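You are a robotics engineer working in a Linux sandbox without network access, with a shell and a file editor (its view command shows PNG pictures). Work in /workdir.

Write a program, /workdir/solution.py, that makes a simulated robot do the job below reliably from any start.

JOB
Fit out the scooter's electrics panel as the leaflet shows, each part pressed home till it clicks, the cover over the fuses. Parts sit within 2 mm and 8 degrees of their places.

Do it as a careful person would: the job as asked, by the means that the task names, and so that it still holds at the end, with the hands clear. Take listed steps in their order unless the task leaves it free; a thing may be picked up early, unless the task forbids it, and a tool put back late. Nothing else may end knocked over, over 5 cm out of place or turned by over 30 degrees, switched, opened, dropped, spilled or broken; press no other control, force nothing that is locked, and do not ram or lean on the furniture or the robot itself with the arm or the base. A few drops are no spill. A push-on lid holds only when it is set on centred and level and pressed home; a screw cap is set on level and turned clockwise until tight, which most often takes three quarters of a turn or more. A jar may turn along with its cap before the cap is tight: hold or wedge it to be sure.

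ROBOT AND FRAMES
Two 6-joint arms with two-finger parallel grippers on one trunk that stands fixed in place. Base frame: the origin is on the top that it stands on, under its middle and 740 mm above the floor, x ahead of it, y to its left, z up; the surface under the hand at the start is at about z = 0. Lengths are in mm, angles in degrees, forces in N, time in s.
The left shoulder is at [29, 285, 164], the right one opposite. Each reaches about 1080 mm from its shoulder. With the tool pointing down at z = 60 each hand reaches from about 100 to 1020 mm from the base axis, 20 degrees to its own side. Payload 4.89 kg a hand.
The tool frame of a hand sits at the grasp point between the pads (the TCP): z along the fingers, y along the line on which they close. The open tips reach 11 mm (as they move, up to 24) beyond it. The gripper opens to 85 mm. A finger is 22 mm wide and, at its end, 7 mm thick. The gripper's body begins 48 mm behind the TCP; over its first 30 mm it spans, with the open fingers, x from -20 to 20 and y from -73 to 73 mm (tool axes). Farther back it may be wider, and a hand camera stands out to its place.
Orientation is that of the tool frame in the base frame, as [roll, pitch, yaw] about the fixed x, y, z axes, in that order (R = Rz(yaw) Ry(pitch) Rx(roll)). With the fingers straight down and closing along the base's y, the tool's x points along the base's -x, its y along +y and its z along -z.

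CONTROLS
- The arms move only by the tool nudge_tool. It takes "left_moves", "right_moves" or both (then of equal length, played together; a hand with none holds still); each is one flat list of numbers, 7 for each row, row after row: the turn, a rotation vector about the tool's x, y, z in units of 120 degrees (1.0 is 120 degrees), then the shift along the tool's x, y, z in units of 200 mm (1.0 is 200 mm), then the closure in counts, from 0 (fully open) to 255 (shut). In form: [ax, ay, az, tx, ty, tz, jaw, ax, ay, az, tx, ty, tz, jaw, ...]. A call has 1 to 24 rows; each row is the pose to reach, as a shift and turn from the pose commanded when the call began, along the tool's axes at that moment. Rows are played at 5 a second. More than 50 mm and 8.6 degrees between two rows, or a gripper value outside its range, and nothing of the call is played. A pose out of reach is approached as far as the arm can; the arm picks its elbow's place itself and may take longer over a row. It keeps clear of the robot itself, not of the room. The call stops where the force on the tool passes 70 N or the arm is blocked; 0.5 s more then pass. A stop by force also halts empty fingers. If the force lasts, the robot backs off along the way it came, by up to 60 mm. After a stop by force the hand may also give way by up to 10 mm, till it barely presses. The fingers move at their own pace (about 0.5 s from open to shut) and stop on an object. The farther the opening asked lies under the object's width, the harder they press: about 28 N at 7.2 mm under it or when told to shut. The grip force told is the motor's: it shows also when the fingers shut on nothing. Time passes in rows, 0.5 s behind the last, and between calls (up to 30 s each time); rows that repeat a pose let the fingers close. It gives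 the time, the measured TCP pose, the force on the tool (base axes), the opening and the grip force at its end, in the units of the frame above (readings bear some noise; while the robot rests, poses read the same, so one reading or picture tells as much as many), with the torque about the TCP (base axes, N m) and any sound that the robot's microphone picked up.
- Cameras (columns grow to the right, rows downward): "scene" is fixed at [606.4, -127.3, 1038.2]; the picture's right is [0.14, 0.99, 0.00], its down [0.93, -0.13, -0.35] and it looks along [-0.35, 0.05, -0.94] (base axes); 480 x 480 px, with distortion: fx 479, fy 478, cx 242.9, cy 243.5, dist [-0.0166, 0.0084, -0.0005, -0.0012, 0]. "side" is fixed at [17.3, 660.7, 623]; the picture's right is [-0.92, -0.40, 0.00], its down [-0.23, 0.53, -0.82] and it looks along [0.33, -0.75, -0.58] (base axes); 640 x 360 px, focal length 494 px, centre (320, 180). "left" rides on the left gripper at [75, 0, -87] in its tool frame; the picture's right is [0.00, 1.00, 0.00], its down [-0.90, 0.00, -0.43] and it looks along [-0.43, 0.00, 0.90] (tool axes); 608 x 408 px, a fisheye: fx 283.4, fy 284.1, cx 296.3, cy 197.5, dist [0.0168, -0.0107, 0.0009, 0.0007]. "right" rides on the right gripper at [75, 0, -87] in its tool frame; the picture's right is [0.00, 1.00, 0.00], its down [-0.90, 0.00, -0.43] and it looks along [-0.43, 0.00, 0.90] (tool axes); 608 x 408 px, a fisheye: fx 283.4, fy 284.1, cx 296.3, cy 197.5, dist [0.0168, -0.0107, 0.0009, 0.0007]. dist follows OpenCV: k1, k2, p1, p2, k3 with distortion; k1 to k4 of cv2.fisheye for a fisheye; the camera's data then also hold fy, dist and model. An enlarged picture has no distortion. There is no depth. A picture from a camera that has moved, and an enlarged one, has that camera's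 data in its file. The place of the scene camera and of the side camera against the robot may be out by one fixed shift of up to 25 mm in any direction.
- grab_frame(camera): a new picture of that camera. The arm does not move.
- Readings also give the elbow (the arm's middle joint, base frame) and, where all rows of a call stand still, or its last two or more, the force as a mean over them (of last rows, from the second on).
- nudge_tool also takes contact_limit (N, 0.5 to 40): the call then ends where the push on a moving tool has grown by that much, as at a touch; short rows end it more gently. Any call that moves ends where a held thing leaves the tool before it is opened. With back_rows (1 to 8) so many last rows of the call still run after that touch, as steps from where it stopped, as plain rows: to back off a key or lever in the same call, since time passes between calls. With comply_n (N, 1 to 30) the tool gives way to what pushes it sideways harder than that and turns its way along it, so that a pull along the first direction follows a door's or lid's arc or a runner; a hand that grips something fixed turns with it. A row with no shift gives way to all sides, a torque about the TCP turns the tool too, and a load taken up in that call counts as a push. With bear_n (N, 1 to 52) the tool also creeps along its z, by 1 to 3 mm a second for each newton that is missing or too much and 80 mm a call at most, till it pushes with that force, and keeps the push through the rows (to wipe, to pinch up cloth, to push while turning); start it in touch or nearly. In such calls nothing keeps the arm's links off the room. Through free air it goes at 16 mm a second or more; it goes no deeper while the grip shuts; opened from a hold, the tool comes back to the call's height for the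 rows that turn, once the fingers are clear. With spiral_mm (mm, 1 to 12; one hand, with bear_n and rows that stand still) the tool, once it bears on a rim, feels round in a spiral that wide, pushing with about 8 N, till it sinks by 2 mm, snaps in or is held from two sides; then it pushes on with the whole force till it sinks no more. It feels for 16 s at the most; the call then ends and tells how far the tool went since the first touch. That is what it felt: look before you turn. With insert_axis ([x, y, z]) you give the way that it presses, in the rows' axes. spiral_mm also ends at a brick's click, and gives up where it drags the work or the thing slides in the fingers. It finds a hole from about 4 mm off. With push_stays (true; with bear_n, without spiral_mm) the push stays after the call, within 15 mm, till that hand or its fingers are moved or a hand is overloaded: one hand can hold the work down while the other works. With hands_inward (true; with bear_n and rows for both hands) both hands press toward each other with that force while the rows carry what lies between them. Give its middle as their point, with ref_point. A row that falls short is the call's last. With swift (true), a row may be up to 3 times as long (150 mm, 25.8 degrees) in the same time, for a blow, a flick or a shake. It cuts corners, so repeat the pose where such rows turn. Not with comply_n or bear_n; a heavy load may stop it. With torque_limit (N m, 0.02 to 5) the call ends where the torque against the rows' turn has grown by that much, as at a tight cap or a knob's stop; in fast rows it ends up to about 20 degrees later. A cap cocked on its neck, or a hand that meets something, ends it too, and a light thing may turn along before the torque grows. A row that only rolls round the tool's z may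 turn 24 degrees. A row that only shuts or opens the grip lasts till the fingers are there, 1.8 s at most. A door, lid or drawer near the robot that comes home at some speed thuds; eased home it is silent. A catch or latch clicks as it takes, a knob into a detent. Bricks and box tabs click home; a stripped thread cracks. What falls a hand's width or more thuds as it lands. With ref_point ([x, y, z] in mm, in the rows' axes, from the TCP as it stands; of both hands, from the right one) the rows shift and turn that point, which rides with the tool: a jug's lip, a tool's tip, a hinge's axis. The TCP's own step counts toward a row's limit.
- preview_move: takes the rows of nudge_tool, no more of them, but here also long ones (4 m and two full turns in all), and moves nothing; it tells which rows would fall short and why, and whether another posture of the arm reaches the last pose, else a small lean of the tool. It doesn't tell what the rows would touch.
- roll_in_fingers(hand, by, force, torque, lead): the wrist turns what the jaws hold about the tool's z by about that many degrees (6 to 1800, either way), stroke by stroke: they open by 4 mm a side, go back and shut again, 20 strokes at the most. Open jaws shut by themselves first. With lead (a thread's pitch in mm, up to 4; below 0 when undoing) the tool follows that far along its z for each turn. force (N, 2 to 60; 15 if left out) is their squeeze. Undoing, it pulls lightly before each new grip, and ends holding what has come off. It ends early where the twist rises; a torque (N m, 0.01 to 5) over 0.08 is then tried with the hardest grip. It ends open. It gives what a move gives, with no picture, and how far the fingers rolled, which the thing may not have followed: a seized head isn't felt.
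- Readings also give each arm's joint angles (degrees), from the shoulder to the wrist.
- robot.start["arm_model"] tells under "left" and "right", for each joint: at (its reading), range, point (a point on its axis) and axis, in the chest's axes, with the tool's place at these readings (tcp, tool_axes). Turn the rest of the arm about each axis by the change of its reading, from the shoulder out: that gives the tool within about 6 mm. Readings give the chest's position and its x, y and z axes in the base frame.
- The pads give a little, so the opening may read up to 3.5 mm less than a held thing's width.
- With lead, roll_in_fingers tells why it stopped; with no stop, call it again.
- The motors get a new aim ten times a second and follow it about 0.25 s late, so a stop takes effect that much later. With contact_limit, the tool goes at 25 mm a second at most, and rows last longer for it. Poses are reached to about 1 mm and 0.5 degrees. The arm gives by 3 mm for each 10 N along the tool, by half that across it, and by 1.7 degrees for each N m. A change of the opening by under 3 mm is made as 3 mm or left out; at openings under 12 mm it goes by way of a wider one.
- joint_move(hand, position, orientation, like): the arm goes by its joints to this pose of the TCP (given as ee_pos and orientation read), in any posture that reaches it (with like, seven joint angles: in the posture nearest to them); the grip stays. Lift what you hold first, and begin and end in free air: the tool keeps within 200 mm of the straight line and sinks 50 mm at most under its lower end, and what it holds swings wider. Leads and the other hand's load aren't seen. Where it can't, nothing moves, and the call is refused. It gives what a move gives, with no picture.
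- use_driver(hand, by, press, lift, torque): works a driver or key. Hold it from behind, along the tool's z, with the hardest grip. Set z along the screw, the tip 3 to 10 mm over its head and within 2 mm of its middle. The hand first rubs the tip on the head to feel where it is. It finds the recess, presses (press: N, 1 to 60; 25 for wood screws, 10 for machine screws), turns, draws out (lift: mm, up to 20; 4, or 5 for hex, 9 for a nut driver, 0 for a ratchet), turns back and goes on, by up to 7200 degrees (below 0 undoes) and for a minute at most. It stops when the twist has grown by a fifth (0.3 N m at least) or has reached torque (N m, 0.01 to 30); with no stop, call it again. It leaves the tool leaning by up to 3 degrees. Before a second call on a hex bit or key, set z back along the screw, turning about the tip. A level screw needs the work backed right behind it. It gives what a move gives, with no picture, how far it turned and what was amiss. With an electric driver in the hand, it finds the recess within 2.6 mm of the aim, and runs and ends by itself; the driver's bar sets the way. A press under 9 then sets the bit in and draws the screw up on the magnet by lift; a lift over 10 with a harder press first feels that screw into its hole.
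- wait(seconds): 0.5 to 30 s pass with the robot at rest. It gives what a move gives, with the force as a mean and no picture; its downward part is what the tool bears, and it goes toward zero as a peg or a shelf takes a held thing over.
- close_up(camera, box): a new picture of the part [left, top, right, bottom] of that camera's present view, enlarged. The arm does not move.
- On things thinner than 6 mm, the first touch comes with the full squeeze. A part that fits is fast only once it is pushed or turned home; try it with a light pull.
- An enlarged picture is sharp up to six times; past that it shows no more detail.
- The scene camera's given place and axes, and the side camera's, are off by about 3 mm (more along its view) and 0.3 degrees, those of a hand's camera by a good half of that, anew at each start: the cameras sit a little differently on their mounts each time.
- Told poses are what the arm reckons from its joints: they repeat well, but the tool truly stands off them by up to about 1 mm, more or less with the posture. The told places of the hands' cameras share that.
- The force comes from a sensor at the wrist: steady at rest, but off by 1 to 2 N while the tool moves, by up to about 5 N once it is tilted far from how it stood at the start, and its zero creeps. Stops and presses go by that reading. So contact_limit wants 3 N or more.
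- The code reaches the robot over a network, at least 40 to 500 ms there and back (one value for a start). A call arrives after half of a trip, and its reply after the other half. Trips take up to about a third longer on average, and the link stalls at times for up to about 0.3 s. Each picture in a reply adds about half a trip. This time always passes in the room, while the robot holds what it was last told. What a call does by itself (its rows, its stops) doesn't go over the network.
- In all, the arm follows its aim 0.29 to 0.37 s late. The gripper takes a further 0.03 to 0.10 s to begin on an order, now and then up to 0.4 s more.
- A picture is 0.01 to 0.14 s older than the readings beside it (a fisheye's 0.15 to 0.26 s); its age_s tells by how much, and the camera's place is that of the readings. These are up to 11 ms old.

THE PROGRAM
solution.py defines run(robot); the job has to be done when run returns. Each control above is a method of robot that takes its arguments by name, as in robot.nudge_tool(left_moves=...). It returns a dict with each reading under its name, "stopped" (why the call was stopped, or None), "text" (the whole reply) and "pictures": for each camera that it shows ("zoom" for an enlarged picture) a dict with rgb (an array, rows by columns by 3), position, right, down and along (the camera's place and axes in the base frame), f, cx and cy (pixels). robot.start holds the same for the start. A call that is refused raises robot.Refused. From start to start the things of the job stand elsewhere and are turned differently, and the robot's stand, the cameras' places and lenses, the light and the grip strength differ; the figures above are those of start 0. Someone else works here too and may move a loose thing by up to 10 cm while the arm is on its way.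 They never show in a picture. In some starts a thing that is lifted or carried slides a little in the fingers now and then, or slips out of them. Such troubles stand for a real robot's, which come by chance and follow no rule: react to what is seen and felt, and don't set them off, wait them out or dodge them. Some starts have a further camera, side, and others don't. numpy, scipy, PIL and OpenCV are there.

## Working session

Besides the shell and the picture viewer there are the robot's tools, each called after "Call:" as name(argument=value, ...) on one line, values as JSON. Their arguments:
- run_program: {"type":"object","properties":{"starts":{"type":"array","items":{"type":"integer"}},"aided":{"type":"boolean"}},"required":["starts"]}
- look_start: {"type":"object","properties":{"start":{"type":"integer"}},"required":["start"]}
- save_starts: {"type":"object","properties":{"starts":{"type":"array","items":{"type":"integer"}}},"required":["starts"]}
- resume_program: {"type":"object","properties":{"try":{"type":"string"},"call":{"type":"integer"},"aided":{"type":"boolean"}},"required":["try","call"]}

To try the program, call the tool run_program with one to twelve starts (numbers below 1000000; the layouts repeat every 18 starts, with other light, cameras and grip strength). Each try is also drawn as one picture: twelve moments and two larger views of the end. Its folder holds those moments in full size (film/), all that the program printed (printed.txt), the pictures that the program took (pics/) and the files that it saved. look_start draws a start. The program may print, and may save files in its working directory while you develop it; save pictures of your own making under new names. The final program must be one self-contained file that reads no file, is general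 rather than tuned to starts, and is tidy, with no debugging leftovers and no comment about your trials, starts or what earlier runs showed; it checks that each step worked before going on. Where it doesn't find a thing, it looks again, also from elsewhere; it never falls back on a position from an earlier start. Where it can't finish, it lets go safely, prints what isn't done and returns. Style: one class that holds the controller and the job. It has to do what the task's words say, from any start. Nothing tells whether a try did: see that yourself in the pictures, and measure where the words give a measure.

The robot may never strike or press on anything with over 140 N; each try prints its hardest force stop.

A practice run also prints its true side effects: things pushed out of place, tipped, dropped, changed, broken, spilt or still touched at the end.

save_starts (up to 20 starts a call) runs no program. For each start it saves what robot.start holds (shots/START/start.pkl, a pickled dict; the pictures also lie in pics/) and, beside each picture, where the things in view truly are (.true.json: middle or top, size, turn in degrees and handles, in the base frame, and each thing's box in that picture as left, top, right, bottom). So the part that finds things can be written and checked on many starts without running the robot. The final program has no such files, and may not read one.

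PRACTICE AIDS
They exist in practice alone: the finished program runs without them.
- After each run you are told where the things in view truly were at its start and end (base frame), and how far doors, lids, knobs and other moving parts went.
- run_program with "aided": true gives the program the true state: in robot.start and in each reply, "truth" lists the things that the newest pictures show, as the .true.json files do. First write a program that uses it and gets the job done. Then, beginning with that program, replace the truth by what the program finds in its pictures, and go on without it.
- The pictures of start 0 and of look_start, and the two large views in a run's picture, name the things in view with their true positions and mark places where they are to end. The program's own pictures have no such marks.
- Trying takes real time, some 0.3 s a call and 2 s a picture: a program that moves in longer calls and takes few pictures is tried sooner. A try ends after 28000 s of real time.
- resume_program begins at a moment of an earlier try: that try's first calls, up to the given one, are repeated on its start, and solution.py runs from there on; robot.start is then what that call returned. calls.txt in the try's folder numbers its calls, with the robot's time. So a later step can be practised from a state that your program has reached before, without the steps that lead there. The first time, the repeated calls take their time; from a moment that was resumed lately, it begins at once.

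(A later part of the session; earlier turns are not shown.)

```bash
cd /workdir && cat src/f_job.py
```

```text
class Setback(Exception):
    """A step has not worked."""


class Lost(Setback):
    """A part is nowhere to be seen."""


class PanelJob:
    """The controller and the job."""

    def __init__(self, robot):
        self.robot, self.now = robot, dict(robot.start)
        self.arms = {hand: arm_of(robot.start, hand) for hand in SIDE}
        self.lenses = {hand: view_of(robot.start["pictures"][hand]) for hand in SIDE}
        self.jaws = dict.fromkeys(SIDE, OPEN)
        self.mounts = {hand: np.zeros(3) for hand in SIDE}
        self.table_tones, self.eyes, self.leads, self.shunned, self.regripped, self.missed = {}, [], {}, [], [], []
        self.panel = self.leaflet = self.block = self.edges = self.hold = None
        self.tall_things = [(shift(500, 0, 130), np.array([380.0, 900, 130]), 0.0)]
        self.loose, self.fitted, self.popped = {}, {}, False

    # ------------------------------------------------------------ moving

    def call(self, control, **arguments):
        try:
            reply = getattr(self.robot, control)(**arguments)
        except self.robot.Refused as refusal:
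            raise Setback(f"{control} was refused: {refusal}") from None
        self.now.update(reply)
        self.popped |= "pop" in reply["text"]
        return reply

    def tool(self, hand):
        rotation = Rotation.from_euler("xyz", self.now[hand + "_orientation"], degrees=True)
        return pose_of(rotation.as_matrix(), self.now[hand + "_ee_pos"])

    def joints(self, hand):
        return np.delete(np.array(self.now[hand + "_joint angles"], float), 2)

    def opening(self, hand):
        return float(np.clip(self.now[hand + "_opening"], 0, OPEN))

    def upward_force(self, hand):
        return self.now[hand + "_wrist_force"][2]

    def play(self, hand, poses, **options):
        """One call's rows. A part that has left the fingers meanwhile is given up as lost."""
        back, counts = inverse(self.tool(hand)), np.clip((85.7 - self.jaws[hand]) / 0.3387, 0, 255)
        rows = [(*rotation_vector(back @ pose) / 120, *(back @ pose)[:3, 3] / 200, counts) for pose in poses]
        reply = self.call("nudge_tool", **{hand + "_moves": np.ravel(rows).tolist()}, **options)
        if self.hold and self.hold.hand == hand and self.opening(hand) < 3:
            self.leads[self.hold.name], self.hold = self.tool(hand)[:3, 3] * [1, 1, 0], None
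            raise Setback("it has left the fingers")
        return reply

    def follow(self, hand, poses, **options):
        poses = [*poses, poses[-1]]
        while poses:
            here = self.tool(hand)
            rows = list(itertools.takewhile(lambda pose: apart(here, pose)[1] < 150, poses[:24]))
            stopped, poses = self.play(hand, rows, **options)["stopped"], poses[len(rows):]
            if np.greater(apart(self.tool(hand), rows[-1]), (2.5 if stopped else 12, 6)).any():
                self.play(hand, [self.tool(hand)] * 3)
                self.shunned.append((hand, rows[-1]))
                raise Setback(f"the {hand} arm did not get through")

    def glide(self, hand, goal, **options):
        """Moves the tool in a straight line."""
        here = self.tool(hand)
        count = int(np.max(np.divide(apart(here, goal), ROW))) + 1
        self.follow(hand, [between(here, goal, (k + 1) / count) for k in range(count)], **options)

    def settle(self, hand, goal, **options):
        """Moves the tool in a straight line and takes out what error remains."""
        self.glide(hand, goal, **options)
        for _ in range(2):
            if not self.now["stopped"] and np.greater(apart(self.tool(hand), goal), (0.35, 0.3)).any():
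                self.glide(hand, goal, **options)

    def rise(self, hand, height):
        self.glide(hand, shift(z=height) @ self.tool(hand))

    def set_jaws(self, hand, opening):
        self.jaws[hand] = opening
        self.play(hand, [self.tool(hand)] * 3)

    def travel(self, hand, goal, opening=None):
        """Takes a hand to a pose on a clear way, with the other hand parked.

        The jaws are first brought to `opening`, at a place where they have room for that.
        """
        other = OTHER[hand]
        if apart(self.tool(other), PARK[other])[0] > 20:
            self.follow(other, self.route(other, PARK[other]))
        if opening is not None and abs(opening - self.opening(hand)) > 1.5:
            widths, room = np.linspace(*sorted((opening, self.opening(hand))), 4), self.room()
            fingers = [solid for width in widths for solid in finger_solids(width)]
            places = (shift(z=height) @ self.tool(hand) for height in (0, 30, 60, 120))
            self.travel(hand, next((place for place in places
                                    if self.crowding(hand, shift(z=-8) @ place, fingers, room) < np.inf), PARK[hand]))
            self.set_jaws(hand, opening)
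        if np.greater(apart(self.tool(hand), goal), (2, 1)).any():
            self.follow(hand, self.route(hand, goal))

    # ------------------------------------------------------------ keeping clear

    def whereabouts(self):
        return {**{name: found.pose for name, found in self.loose.items()},
                **{name: self.panel @ seat for name, seat in self.fitted.items()}}

    def flat_things(self, without=None, margin=1.5, sockets=SOCKETS):
        """Obstacles for the panel, the fuse block, the leaflet's foot and the parts."""
        if self.block is None:
            return []
        things = (widened(placed(self.panel, PANEL_BULK) + placed(self.block, BLOCK), margin)
                  + widened(placed(self.panel, sockets), min(margin, 0))
                  + widened(placed(self.leaflet @ SHEET_LEAN, [SHEET_FOOT]), margin))
        for name, pose in self.whereabouts().items():
            if name != without:
                hull = placed(pose, hull_of(PARTS[name]))
                things += widened(hull, margin) if name in self.fitted else grown(hull, max(margin, 0))
        return things

    def room(self, without=None, travelling=False):
        """For each hand, what it has to keep clear of; the table comes first."""
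        things = TABLE + self.flat_things(without) + grown(self.tall_things, 8) + grown(POST, 4)
        if travelling:
            things += grown(TABLE, 28)
        if self.edges:
            ahead, left, right = np.add(self.edges, 500)
            things += [(pose, np.full(3, 500.0), 0.0)
                       for pose in (shift(ahead, 0, 400), shift(400, left, 400), shift(400, -right, 400))]
        room = {}
        for hand, arm in self.arms.items():
            joints = self.joints(hand) if travelling else arm_joints(arm, PARK[hand])
            room[OTHER[hand]] = stacked(things + grown(trunk_obstacles(arm, joints) + limb_obstacles(arm, joints), 20))
        return room

    def gaps(self, hand, joints, tool, fingers, room):
        """The gaps to each obstacle from the fingers, and from the hand and the arm."""
        arm, hand_body = self.arms[hand], hand_balls(tool, 2 * fingers[-3].centre[1])
        own = stacked(grown(trunk_obstacles(arm, joints), 25))
        wide = [ball_gaps(np.vstack([hand_body, arm_balls(arm, joints)]), room[hand]).min(axis=1),
                ball_gaps(hand_body, own).min(axis=1), box_gaps(tool, fingers, own)]
        return box_gaps(tool, fingers, room[hand]), np.concatenate(wide)

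    def crowding(self, hand, tool, fingers, room):
        """The cost of a tool pose; endless where it is out of reach or meets something."""
        joints = arm_joints(self.arms[hand], tool, spare=7.0)
        if joints is None:
            return np.inf
        fine, wide = self.gaps(hand, joints, tool, fingers, room)
        if min(fine.min(), wide.min()) < 0:
            return np.inf
        return (np.maximum(1 - fine[1:] / 4, 0) ** 2).sum() + 1.5 * max(1 - wide.min() / 15, 0) ** 2

    def route(self, hand, goal):
        """The tool poses on a short way to a goal that keeps the hand and what it holds clear.

        A part is carried over the bare table as far as may be, where it is best to pick up again.
        """
        arm, start, fingers = self.arms[hand], self.tool(hand), finger_solids(self.opening(hand))
        hold = self.hold if self.hold and self.hold.hand == hand else None
        room, first, last = self.room(travelling=True), self.joints(hand), arm_joints(arm, goal, spare=1.0)
        bypass = [shift(*apply(self.panel, place) - (tool @ hold.pose)[:3, 3]) @ tool
                  for place in BYPASS for tool in (start, between(start, goal, 0.5), goal)] if hold else []

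        def margins(joints, tool):
            carried = [box_gaps(tool @ hold.pose, hull_of(PARTS[hold.name]), room[hand])] if hold else []
            return np.concatenate([*self.gaps(hand, joints, tool, fingers, room), *carried])

        for strays, spare in ((0, 14), (120, 14), (121, 6), (250, 2)) * (last is not None):
            least = np.minimum(np.minimum(margins(first, start), margins(last, goal)) - 1.5, spare)
            stops = np.array([first, last] + [joints for joints in stopovers(arm, first, last, bypass, strays)
                                              if (margins(joints, arm_frames(arm, joints)[3]) >= least).all()])

            def passable(a, b):
                steps = joint_path(arm, stops[a], stops[b])
                return all((margins(*step) >= least).all() for step in steps[::-3] + steps)

            weights = 1.0
            if hold:
                places = np.array([(arm_frames(arm, joints)[3] @ hold.pose)[:3, 3] for joints in stops])
                weights += 4 * share_over(places, placed(self.panel, PANEL_BULK) + placed(self.block, BLOCK[:1]), 25)
            way = shortest_way(stops, weights, passable)
            if way is not None:
                legs = [joint_path(arm, a, b) for a, b in itertools.pairwise(way)]
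                return [tool for leg in legs for _, tool in leg + leg[-1:]][:-2] + [goal]
        self.shunned.append((hand, goal))
        raise Setback("there is no clear way")

    # ------------------------------------------------------------ planning grips

    def dislike(self, hand, tool):
        """The cost that a pose has from the failures at it or above it."""
        return SHUNNED_COST * sum(side == hand and np.linalg.norm(pose[:2, 3] - tool[:2, 3]) < 25
                                  and apart(pose, tool)[1] < 12 for side, pose in self.shunned)

    def access(self, hand, tool, width, room):
        """The cost of bringing the fingers straight down to a pose and away, and how much wider they may open."""
        if not from_above(tool, width):
            return np.inf, 0
        best = np.inf, 0
        for slack, extra in ((13, 0.0), (7, 0.6), (4.5, 1.5)):
            cost = extra + 0.7 * (np.degrees(np.arccos(min(1.0, -tool[2, 2]))) / 60) ** 2
            for height, weight in ((0, 1.0), (20, 0.3), (HOVER + 5, 0.3)):
                if cost < best[0]:
                    cost += weight * self.crowding(hand, shift(z=height) @ tool, finger_sweep(width, slack), room)
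            best = min(best, (cost, slack))
        return best[0] + self.dislike(hand, tool), best[1]

    def pick_option(self, name, hand, grasp, pose, room):
        """What it costs to take a part that lies at `pose` in one way; it should be in view of the hand's camera."""
        tool = levelled(PARTS[name], pose) @ grasp.pose
        cost, slack = self.access(hand, tool, grasp.width, room)
        if cost < np.inf:
            eye, middle = apply(shift(z=HOVER) @ tool, CAMERA), middle_of(PARTS[name], pose)
            sight = np.column_stack([np.linspace(middle, eye, 30), np.zeros(30)])
            cost += 3.0 * (ball_gaps(sight, room[hand]).min() < -1) + overreach(hand, middle)
        return Record(hand=hand, grasp=grasp, tool=tool, held=inverse(tool) @ pose, slack=slack, cost=cost + grasp.cost)

    def pick_options(self, name, pose, room):
        options = [self.pick_option(name, hand, grasp, pose, room) for hand in SIDE for grasp in grasps_of(name)]
        return sorted((option for option in options if option.cost < np.inf), key=lambda option: option.cost)

    def seat_option(self, name, hand, held, width, room):
        """The best way to seat a part that has the pose `held` in the tool's frame."""
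        options = [(self.access(hand, shift(z=0.6) @ self.panel @ seat @ inverse(held), width, room), seat)
                   for seat in seats_of(PARTS[name])]
        (cost, slack), seat = min(options, key=lambda option: option[0])
        # A fuse that is held by its flat faces slides and swings between the pads under a slanting push.
        return Record(pose=seat, slack=slack, cost=cost + 8 * (width < 10 and abs(held[2, 2]) < 0.8))

    def free_spots(self, name, near, room):
        """Some open places on the table, not far from a point."""
        points = np.array([(x, y, 25, 0) for x in range(200, 600, 25) for y in range(-450, 451, 25)], float)
        space = np.min([ball_gaps(points, stack)[1:].min(axis=0) for stack in room.values()], axis=0)
        space -= np.linalg.norm(PARTS[name].solids[0].half[:2])
        merit = np.minimum(space, 70) - 0.08 * np.linalg.norm(points[:, :2] - near[:2], axis=1)
        merit[space < 22], spots = -np.inf, []
        while len(spots) < 7 and merit.max() > -np.inf:
            spots.append(points[merit.argmax(), :2])
            merit[np.linalg.norm(points[:, :2] - spots[-1], axis=1) < 70] = -np.inf
        return spots

    def good_rests(self, name, near, room):
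        """(cost, pose) of places on the table; the best are those from which a part can go straight to its seat."""
        seatable = [(self.seat_option(name, hand, inverse(grasp.pose), grasp.width, room).cost, hand, grasp)
                    for hand in SIDE for grasp in grasps_of(name) if grasp.pose[2, 2] < -0.45 and grasp.cost < 1.15]
        seatable.sort(key=lambda option: option[0] + option[2].cost)
        spots, rests = self.free_spots(name, near, room), []
        for stance in stances(PARTS[name]):
            usable = [(cost, hand, grasp) for cost, hand, grasp in seatable
                      if cost < np.inf and from_above(stance.pose @ grasp.pose, grasp.width)][:6]
            for spot, yaw in itertools.product(spots, range(0, 360, 30)):
                pose = shift(*spot) @ turn("z", yaw) @ stance.pose
                cost = min([DEAD_END_COST] + [cost + self.pick_option(name, hand, grasp, pose, room).cost
                                              for cost, hand, grasp in usable])
                rests.append((cost + max(0, stance.tallness - 1) ** 1.5 + np.linalg.norm(spot - near[:2]) / 400, pose))
        return sorted(rests, key=lambda rest: rest[0])

    def rest_option(self, name, hand, held, width, rests, room):
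        """The best way to lay a held part down for a new grip."""
        part, best = PARTS[name], Record(cost=np.inf)
        level = turn("z", -bearing(held[int(abs(held[1, 2]) < 0.7)]) * part.solids[0].round)
        for (outlook, rest), way in itertools.product(rests, ways_of(part)):
            if outlook < best.cost:
                cost, slack = self.access(hand, shift(z=0.5) @ rest @ way @ level @ inverse(held), width, room)
                if cost + outlook < best.cost:
                    best = Record(pose=rest @ way @ level, slack=slack, cost=cost + outlook)
        return best

    def plan_pick(self, name):
        """The best way to take a part: one that seats it at once, or else one that lays it down better."""
        pose, room = self.loose[name].pose, self.room(name)
        options, best, least = self.pick_options(name, pose, room), None, np.inf
        for option in options:
            if option.cost < least:
                cost = option.cost + self.seat_option(name, option.hand, option.held, option.grasp.width, room).cost
                if cost < least:
                    best, least, option.direct = option, cost, True
        regrip = REGRIP_COST * (1 + self.regripped.count(name))
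        if options and least > options[0].cost + regrip + 2:
            rests = self.good_rests(name, pose[:3, 3], room)
            for option in options[:30]:
                if rests and option.cost + rests[0][0] + regrip < least:
                    rest = self.rest_option(name, option.hand, option.held, option.grasp.width, rests, room)
                    if option.cost + rest.cost + regrip < least:
                        best, least, option.direct = option, option.cost + rest.cost + regrip, False
        if best:
            best.total = least
        return best

    def drag_ways(self, name, room):
        """(cost, shift) of the ways along which a part may be drawn to where it has more room."""
        part, pose, things = PARTS[name], levelled(PARTS[name], self.loose[name].pose), room["left"]
        bottom, ways = bounds(part.solids, pose)[0][2], []
        tops = things.poses[:, 2, 3] + (np.abs(things.poses[:, 2, :3]) * things.half).sum(axis=1) + things.radius
        walls, needs = tops > bottom + 2.5, np.clip(12 + 0.6 * (tops - bottom), 15, 70)

        def gaps(way):
            return np.min([box_gaps(shift(*way) @ pose, hull_of(part), stack) for stack in room.values()], axis=0)

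        least = np.minimum(gaps([0, 0, 0]), 2) - 1
        for angle in range(0, 360, 15):
            fall = 0.0
            for length in (5, 10, 16, 24, 34, 46, 60, 75, 90):
                way = length * turn("z", angle)[:3, 0]
                left = gaps(way)
                if (left < least)[walls].any() or fall > 3 and length > 60:
                    break
                beyond = middle_of(part, pose) + way * (1 + 6 / length)
                plumb = np.array([[*beyond[:2], z, 0] for z in np.arange(bottom, -2, -1)])
                fall = max(fall, np.argmax(ball_gaps(plumb, things)[~walls].min(axis=0) < 0))
                ways.append((6 * (np.maximum(1 - left / needs, 0)[walls] ** 2).sum() + length / 60 + fall / 7, way))
        return sorted((option for option in ways if np.linalg.norm(option[1]) > 8), key=lambda option: option[0])

    def plan_drag(self, name):
        """The best way to move a part into the open with the shut finger tips: from behind it, or else on top of it."""
        part, pose, room, plans = PARTS[name], self.loose[name].pose, self.room(name), []

        def cost_at(hand, tool, way=(0, 0, 0)):
            return self.crowding(hand, shift(*way) @ tool, finger_sweep(0, 0), room)

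        def within_reach(poses, on_top):
            touches = (Record(cost=cost + cost_at(hand, tool) + self.dislike(hand, tool), hand=hand, tool=tool,
                              on_top=on_top) for cost, tool in poses for hand in SIDE)
            return itertools.islice((touch for touch in touches if touch.cost < np.inf
                                     and cost_at(touch.hand, touch.tool, (0, 0, HOVER)) < np.inf), 150)

        tops = list(within_reach([(cost + 3, tool) for cost, tool in fingertip_poses(part, pose)], True))
        for merit, way in self.drag_ways(name, room)[:40]:
            if len(plans) > 11:
                break
            touches = tops + list(within_reach(pushing_poses(part, pose, way), False))
            length = np.linalg.norm(way)
            for touch in sorted(touches, key=lambda touch: touch.cost):
                # A part follows the tips on its top only by about half, and not far.
                stroke = way + (min(0.8 * length, 15) if touch.on_top else 3) * unit(way)
                steps = [share * stroke for share in (1, 0.5, 0.25, 0.75)] + [stroke + [0, 0, HOVER]]
                if all(cost_at(touch.hand, touch.tool, step) < np.inf for step in steps):
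                    picks = self.pick_options(name, shift(*way) @ pose, room)
                    total = (touch.cost + merit + touch.on_top * max(length - 24, 0) / 15
                             + min([DEAD_END_COST] + [pick.cost for pick in picks]) / 2)
                    plans.append(Record(**vars(touch), way=way, stroke=stroke, total=total))
                    break
        return min(plans, key=lambda plan: plan.total, default=None)
```

```bash
cd /workdir && cat src/g_look.py
```

```text
    # ------------------------------------------------------------ looking

    def view(self, hand, picture):
        view, tool = view_of(picture), self.tool(hand)
        view.pose[:3, 3] -= tool[:3, :3] @ self.mounts[hand]
        view.blinds = hand_blinds(tool, self.opening(hand))
        return view

    def look(self, hand):
        return self.view(hand, self.call("grab_frame", camera=hand)["pictures"][hand])

    def zoom(self, hand, point, radius):
        lens = self.lenses[hand]
        lens.pose = self.tool(hand) @ MOUNT
        size, half = np.array(lens.rgb.shape[1::-1]), min(max(51.0, radius * scale_at(lens, point)), 200.0)
        middle = np.clip(project(lens, point), half, size - half)
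        frame = [*map(float, middle - half), *map(float, middle + half)]
        return self.view(hand, self.call("close_up", camera=hand, box=frame)["pictures"]["zoom"])

    def calibrate(self, hand):
        """Finds from the open pads how far the hand's camera sits off its told place."""
        tool, pads = self.tool(hand), [pad_lines(self.opening(hand))]
        view = self.zoom(hand, tool[:3, 3], 62)
        view.blinds, starts = [], itertools.product((-2.5, 0, 2.5), (-1, 1), (-2.5, 0, 2.5))
        best = max((fit([view], pads, tool @ shift(*start), [3, 3, 3, 0, 0, 0], tool, reach=2) for start in starts),
                   key=lambda found: found.score)
        if best.score > 0.6:
            self.mounts[hand] += (inverse(tool) @ best.pose)[:3, 3]

    def bulk(self, hand):
        """What stands between a hand's camera and the table, besides its own fingers."""
        things = POST + limb_obstacles(self.arms[OTHER[hand]], self.joints(OTHER[hand]))
        return things + [piece for side, arm in self.arms.items() for piece in trunk_obstacles(arm, self.joints(side))]

    def table_chart(self, hand, view, **extent):
        """A chart of what a view shows of the table, as far as its bounds are known."""
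        chart = chart_of(view, grown(self.bulk(hand), 2), **extent)
        chart.seen &= chart.steep
        chart.table = self.table_tones[hand] if hand in self.table_tones else table_tone(chart)
        if self.edges:
            x, y, (ahead, left, right) = chart.points[..., 0], chart.points[..., 1], np.subtract(self.edges, 10)
            chart.seen &= (x > 20) & (x < ahead) & (y < left) & (-y < right) & ~shadow(chart, self.tall_things, 6)
        return chart

    def survey(self):
        """Finds the panel, the leaflet, the fuse block and the table's edges, and then the parts."""
        for hand in SIDE:
            self.rise(hand, max(350 - self.tool(hand)[2, 3], 0))
        views, charts = [], []
        for aside in (0, -70, 70):
            for hand, station in STATIONS:
                self.travel(hand, shift(aside) @ station)
                if not self.mounts[hand].any():
                    self.calibrate(hand)
                views.append(self.look(hand))
                charts.append(self.table_chart(hand, views[-1]))
                self.table_tones[hand] = charts[-1].table
            guesses = faces(charts, "grey", shift(z=PANEL_TOP), 2 * PANEL[0].half[:2],
                            pose_grid(range(200, 560, 15), range(-300, 301, 15), range(-90, 90, 12)))
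            panel = fixture(views, PANEL, itertools.islice(guesses, 2), (0, 180))
            if panel.score > 0.4:
                break
        else:
            raise Setback("the panel is not to be seen")
        self.panel = panel.pose
        for chart in charts:
            chart.seen &= ~shadow(chart, placed(self.panel, PANEL_BULK), 2)
        leaflet = next(faces(charts, "white", SHEET_LEAN @ shift(z=100) @ turn("y", 90), (200, 420),
                             pose_grid(range(380, 760, 12), range(-360, 361, 15), range(-30, 31, 10))))
        sheet = fixture(views, [SHEET], [leaflet @ SHEET_LEAN])
        self.leaflet = sheet.pose @ inverse(SHEET_LEAN) if sheet.score > 0.4 else leaflet
        self.tall_things = leaflet_obstacles(self.leaflet)
        for chart in charts:
            chart.seen &= ~shadow(chart, self.tall_things + placed(self.leaflet @ SHEET_LEAN, [SHEET]), 8)
        self.edges = table_edges(charts)
        guesses = faces(charts, "brown", shift(z=5), 2 * BLOCK[0].half[:2],
                        pose_grid(range(140, 600, 12), range(-500, 501, 20), range(-90, 90, 15)))
        blocks = [fixture(views, BLOCK, [guess]) for guess in itertools.islice(guesses, 4)]
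        self.block = blocks[np.argmax([block.score - 0.03 * rank for rank, block in enumerate(blocks)])].pose
        for hand, station in reversed(STATIONS):
            if len(self.loose) < len(PARTS):
                self.travel(hand, station)
                self.scan(hand, self.look(hand))

    def examine(self, hand, point, radius, without):
        """An enlarged view of a place and its chart; the known things, but for one part, are marked in both."""
        view = self.zoom(hand, point, radius)
        chart = chart_of(view, self.tall_things, footprint(view.pose[:3, 3], point), (radius + 50,) * 2, 1.0)
        others = [thing for thing in self.flat_things(without) + self.bulk(hand)
                  if np.linalg.norm(thing[0][:2, 3] - point[:2]) < radius + 100 + np.linalg.norm(thing[1]) + thing[2]]
        chart.table = view.table = self.table_tones[hand]
        chart.known = shadow(chart, others, 2)
        view.blinds += grown(others, -3) + self.tall_things
        return view, chart

    def scan(self, hand, view):
        """Looks for parts on the table where none is known to lie, and forgets those that have gone."""
        chart = self.table_chart(hand, view)
        self.eyes.append(chart.eye)
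        for name, found in list(self.loose.items()):
            place = shadow(chart, placed(found.pose, PARTS[name].solids[:1]))
            if place.any() and colour_mask(chart, "table")[place].mean() > 0.9:
                self.leads[name] = self.loose.pop(name).pose[:3, 3]
        for name, part in PARTS.items():
            names = [other for other in family_of(name) if other not in self.fitted]
            if names[:1] == [name]:
                colour = part.solids[0].colour
                mask, sizes = colour_mask(chart, colour), (6, 90) if colour in HUES else (10, 200)
                for _ in range(2 * len(names) + 1):
                    for point, radius in blobs(chart, mask & ~shadow(chart, self.flat_things(), 3), *sizes)[:1]:
                        if not self.identify(hand, names, point, radius):
                            mask &= np.linalg.norm(chart.points - point, axis=2) > radius + 2

    def identify(self, hand, names, point, radius):
        """Notes the part, out of some, that lies at a patch of the table. Tells whether there is one."""
        view, chart = self.examine(hand, point, min(radius, 75) + 22, None)
        sightings = {name: recognise(view, chart, PARTS[name], point,
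                                     np.clip(radius + 6 - np.sort(PARTS[name].solids[0].half)[1], 9, 36)) for name in names}
        name = max(sightings, key=lambda name: sightings[name].score)
        found = sightings[name]
        fixtures = stacked(placed(self.panel, PANEL_BULK) + placed(self.block, BLOCK))
        if found.score < 0.5 or found.share < 0.6 or box_gaps(found.pose, hull_of(PARTS[name]), fixtures).min() < -5:
            if found.score > 0.3 and name not in self.loose:
                self.leads.setdefault(name, point)
            return False
        if name in self.loose and self.loose[name].score > found.score:
            return False
        found.pose = squared(view, PARTS[name], found.pose)
        found.sure = found.score > 0.8 and PARTS[name].kind == "fuse"
        self.loose[name] = found
        return True

    def decoys(self, name):
        """The label on the panel that has a part's colour."""
        return placed(self.panel, [label for label in LABELS if label.colour == PARTS[name].solids[0].colour])

    def suspects(self, hand, view, name):
        """Points where a part may lie that is not found on the bare table: on or against the other things."""
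        body, eye = PARTS[name].solids[0], view.pose[:3, 3]
        chart, things = self.table_chart(hand, view, middle=eye, half=(260, 260), cell=1.0), self.flat_things()
        mask, sizes = colour_mask(chart, body.colour, VIVID) & ~shadow(chart, self.decoys(name), 2), (3, 25)
        if body.colour not in HUES:
            on_top = [thing for thing in things if thing[0][2, 3] > PANEL_TOP]
            top = chart.seen & shadow(chart, widened(placed(self.panel, [PANEL_FACE]), -4)) & ~shadow(chart, on_top, 3)
            light = chart.tones[..., 0] - np.median(chart.tones[top, 0] if top.any() else 0)
            mask, sizes = mask & ~shadow(chart, things, 4) | top & (np.abs(light) > 0.28), (8, 130)
        for point, _ in blobs(chart, mask, *sizes):
            ray = np.linspace(footprint(eye, point, 100), point, 101)
            gaps = ball_gaps(np.pad(ray, ((0, 0), (0, 1))), stacked(TABLE + things)).min(axis=0)
            yield ray[np.argmax(gaps < body.half.min())]

    def locate(self, name, point):
        """Looks from above and from two sides for a part that lies on other things or leans on them."""
        part, views = PARTS[name], []
        sights, slants = STRAIGHT_DOWN, np.array([(turn("z", yaw) @ turn("y", 150))[:3, 2] for yaw in range(0, 360, 30)])
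        for _ in range(3):
            if lookout := self.viewpoint(point, 190, sights, name):
                self.travel(*lookout, OPEN)
                views.append(self.examine(lookout[0], point, np.linalg.norm(part.solids[0].half) + 33, name)[0])
                slants = slants[slants[:, :2] @ unit(point - views[-1].pose[:3, 3])[:2] < 0.06]
            sights = slants
        if len(views) < 2:
            return Record(score=0.0)
        found = pinpoint(views, part, point, self.decoys(name), stacked(TABLE + self.flat_things(name, -1.5, RIMS)))
        found.sure = True
        return found

    def viewpoint(self, point, distance, sights=STRAIGHT_DOWN, name=None):
        """A hand and a pose with a clear view of a point along one of `sights`, best from where none has looked yet."""
        room, options, low_things = self.room(), [], self.flat_things(name, -1.5)
        for hand, yaw, tilt in itertools.product(SIDE, range(0, 360, 30), (-35, -10, 5, 20, 35)):
            sight = apply(turn("z", yaw) @ turn("y", tilt) @ DOWN, unit([-0.15, 0, 1]))
            eye = point - distance * sight
            tool = camera_pose(eye, yaw, tilt)
            cost = self.crowding(hand, tool, finger_sweep(OPEN, 0), room) + self.dislike(hand, tool)
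            if cost < np.inf and not hidden(point[None], eye, self.tall_things + POST + self.trunks(hand, tool))[0]:
                cost += (np.abs(arm_joints(self.arms[hand], tool) - self.joints(hand)).max() / 200
                         + 4 * np.linalg.norm(sights - sight, axis=1).min() + overreach(hand, point))
                cost += 3 * hidden(point + offsets_within(7, 7), eye, low_things).mean() * bool(name)
                options.append((cost + sum(np.linalg.norm(eye - old) < 30 for old in self.eyes), hand, tool))
        return min(options, key=lambda option: option[0])[1:] if options else None

    def trunks(self, hand, tool):
        """The bases and upper arms of both sides while one hand is at a pose."""
        return [piece for side, arm in self.arms.items()
                for piece in trunk_obstacles(arm, arm_joints(arm, tool if side == hand else PARK[side]))]

    def lookouts(self, name):
        """Yields the places from which to look for a part, the likeliest first."""
        over_things = [apply(self.panel, [0, 65, 10]), apply(self.panel, [0, -65, 10]), apply(self.block, [0, 0, 10])]
        for place in [*over_things, *STATIONS, *itertools.product((180, 480), (0, -280, 280, -480, 480), [10])]:
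            if name in self.leads:
                yield self.viewpoint(np.array([*self.leads.pop(name)[:2], 10.0]), 290)
            yield self.viewpoint(np.array(place, float), 310) if len(place) == 3 else place

    def find(self, name):
        """Searches for a part. A doubtful sighting is taken only once further looks have shown nothing better."""
        tried, best = [], Record(score=0.0)
        for count, (hand, pose) in enumerate(filter(None, self.lookouts(name))):
            enough = max(0.58 - 0.03 * count, 0.45)
            with contextlib.suppress(Setback):
                self.travel(hand, pose, OPEN)
                view = self.look(hand)
                self.scan(hand, view)
                for point in list(itertools.islice(self.suspects(hand, view, name), 3)):
                    new = all(np.linalg.norm(point[:2] - old[:2]) > 15 for old in tried)
                    if new and name not in self.loose and best.score < enough:
                        tried.append(point)
                        best = max(best, self.locate(name, point), key=lambda found: found.score)
            if name in self.loose or best.score > enough:
                self.loose.setdefault(name, best)
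                return
        raise Lost("it is not to be seen")

    def inspect(self, name):
        """Makes sure from close by which way round a part lies: from straight above, or at a slant for the cover."""
        part, pose = PARTS[name], self.loose[name].pose
        middle, sights = middle_of(part, pose), STRAIGHT_DOWN
        if part.kind == "cover":
            sights = np.array([(turn("z", bearing(pose[:3, 1])) @ turn("x", tilt))[:3, 2] for tilt in (153, 207)])
        if lookout := self.viewpoint(middle, 200, sights, name):
            self.travel(*lookout, OPEN)
            self.eyes.append(apply(lookout[1], CAMERA))
            del self.loose[name]
            rivals = [other for other in family_of(name) if other not in self.fitted]
            self.identify(lookout[0], rivals, middle, part.solids[0].half.max() + 10)
            if name not in self.loose:
                self.leads[name] = middle
                raise Setback("it is not where it was")
        self.loose[name].sure = True
        doubtful = self.missed.count(name) > 1 or self.loose[name].score < 0.55
        if doubtful and (found := self.locate(name, middle)).score > 0.45:
            self.loose[name] = found

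    def track(self, hand, name):
        """Measures, from just above it, where a part lies now."""
        part, known = PARTS[name], self.loose[name].pose
        middle, plain = middle_of(part, known), lies_plainly(part, known)
        view, chart = self.examine(hand, middle, np.linalg.norm(part.solids[0].half) + 22, name)
        poses = [about(middle, turn("z", yaw)) @ known for yaw in (0, -4, 4)]
        guesses = [known, *sweep([view], part.solids, poses, 7 if plain else 3, 0.8)]
        if plain:
            found = max((rested(view, chart, part, pose) for pose in guesses), key=lambda found: found.score + found.edges)
            there = max(found.score, found.edges) > 0.5
        else:
            found = max((fit([view], part.solids, pose, [1.5, 1.5, 0, 0, 0, 3], reach=1.5) for pose in guesses),
                        key=lambda found: found.score)
            found.pose, there = found.pose if found.share > 0.4 else known, found.score > 0.35 or found.share < 0.4
        if not there:
            self.missed.append(name)
            self.shunned.append((hand, self.tool(hand)))
            self.leads[name] = self.loose.pop(name).pose[:3, 3]
            raise Setback("it is not where it was")
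        found.pose, found.sure = squared(view, part, found.pose), True
        self.loose[name] = found

    def measure_hold(self):
        """Finds how the held part sits in the fingers, where it may have slid or swung. Tells whether it could."""
        hold, tool = self.hold, self.tool(self.hold.hand)
        part, pose = PARTS[hold.name], tool @ hold.pose
        body, middle, across = part.solids[0], middle_of(part, pose), tool[:3, 1]
        view = self.zoom(hold.hand, middle, np.linalg.norm(body.half) + 16)
        aside = unit(np.cross(across, middle - view.pose[:3, 3]))
        axes = pose_of(np.array([aside, across, np.cross(aside, across)]).T)
        if part.kind == "fuse":
            # A fuse is too small to show how far off it is or how it has swung.
            starts, spread = [shift(*slide * aside) @ pose for slide in (0, -3, 3)], [2, 1, 0.25, 0.3, 0.5, 0.3]
        else:
            starts = [shift(*apply(axes, [slide, 0, depth])) @ about(middle, spin(pitch * across)) @ pose
                      for slide in (0, -4, 4, -8, 8) for depth in (0, 3) for pitch in (0, -10, 10)]
            starts += lookalikes(part, squared(view, part, pose))
            spread = [2, 1, 3, 0.3, 1.5, 0.3]

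        def merit(found):
            moved = np.linalg.norm(middle_of(part, found.pose) - middle)
            swung = np.degrees(np.linalg.norm(np.cross(found.pose[:3, 2], pose[:3, 2])))
            turned = swung if body.round else apart(found.pose, pose)[1]
            return found.score - min(0.1, 0.025 * max(moved - 1.5, 0)) - 0.01 * turned

        found = max((fit([view], part.solids, start, spread, axes) for start in starts), key=merit)
        if found.score > 0.45:
            hold.pose = inverse(tool) @ squared(view, part, found.pose)
        return found.score > 0.45

    def measure_panel(self):
        """The panel's pose as the holding hand sees it, which is truest for the arm's posture of the moment."""
        part, pose = PARTS[self.hold.name], self.tool(self.hold.hand) @ self.hold.pose
        view = self.zoom(self.hold.hand, middle_of(part, pose) - [0, 0, 15], 75)
        blinds = placed(pose, part.solids) + [thing for name, seat in self.fitted.items()
                                              for thing in placed(self.panel @ seat, hull_of(PARTS[name]))]
        found = max((fit([view], PANEL, shift(x, y) @ self.panel, [3, 3, 0.7, 0, 0, 0.6], blinds=blinds)
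                     for x, y in ((0, 0), (-2, -2), (-2, 2), (2, -2), (2, 2))), key=lambda found: found.score)
        return found.pose if found.score > 0.3 else self.panel

    def seen_in_seat(self, hand, name, least):
        """Tells whether a part shows in its seat with a score of `least`, or else is out of sight."""
        part, pose = PARTS[name], self.panel @ self.fitted[name]
        view, _ = self.examine(hand, middle_of(part, pose), np.linalg.norm(part.solids[0].half) + 16, name)
        found = fit([view], hull_of(part)[:1] if part.kind == "fuse" else part.solids, pose, [2, 2, 1, 0, 0, 2])
        return found.share < 0.3 or found.score > least
```

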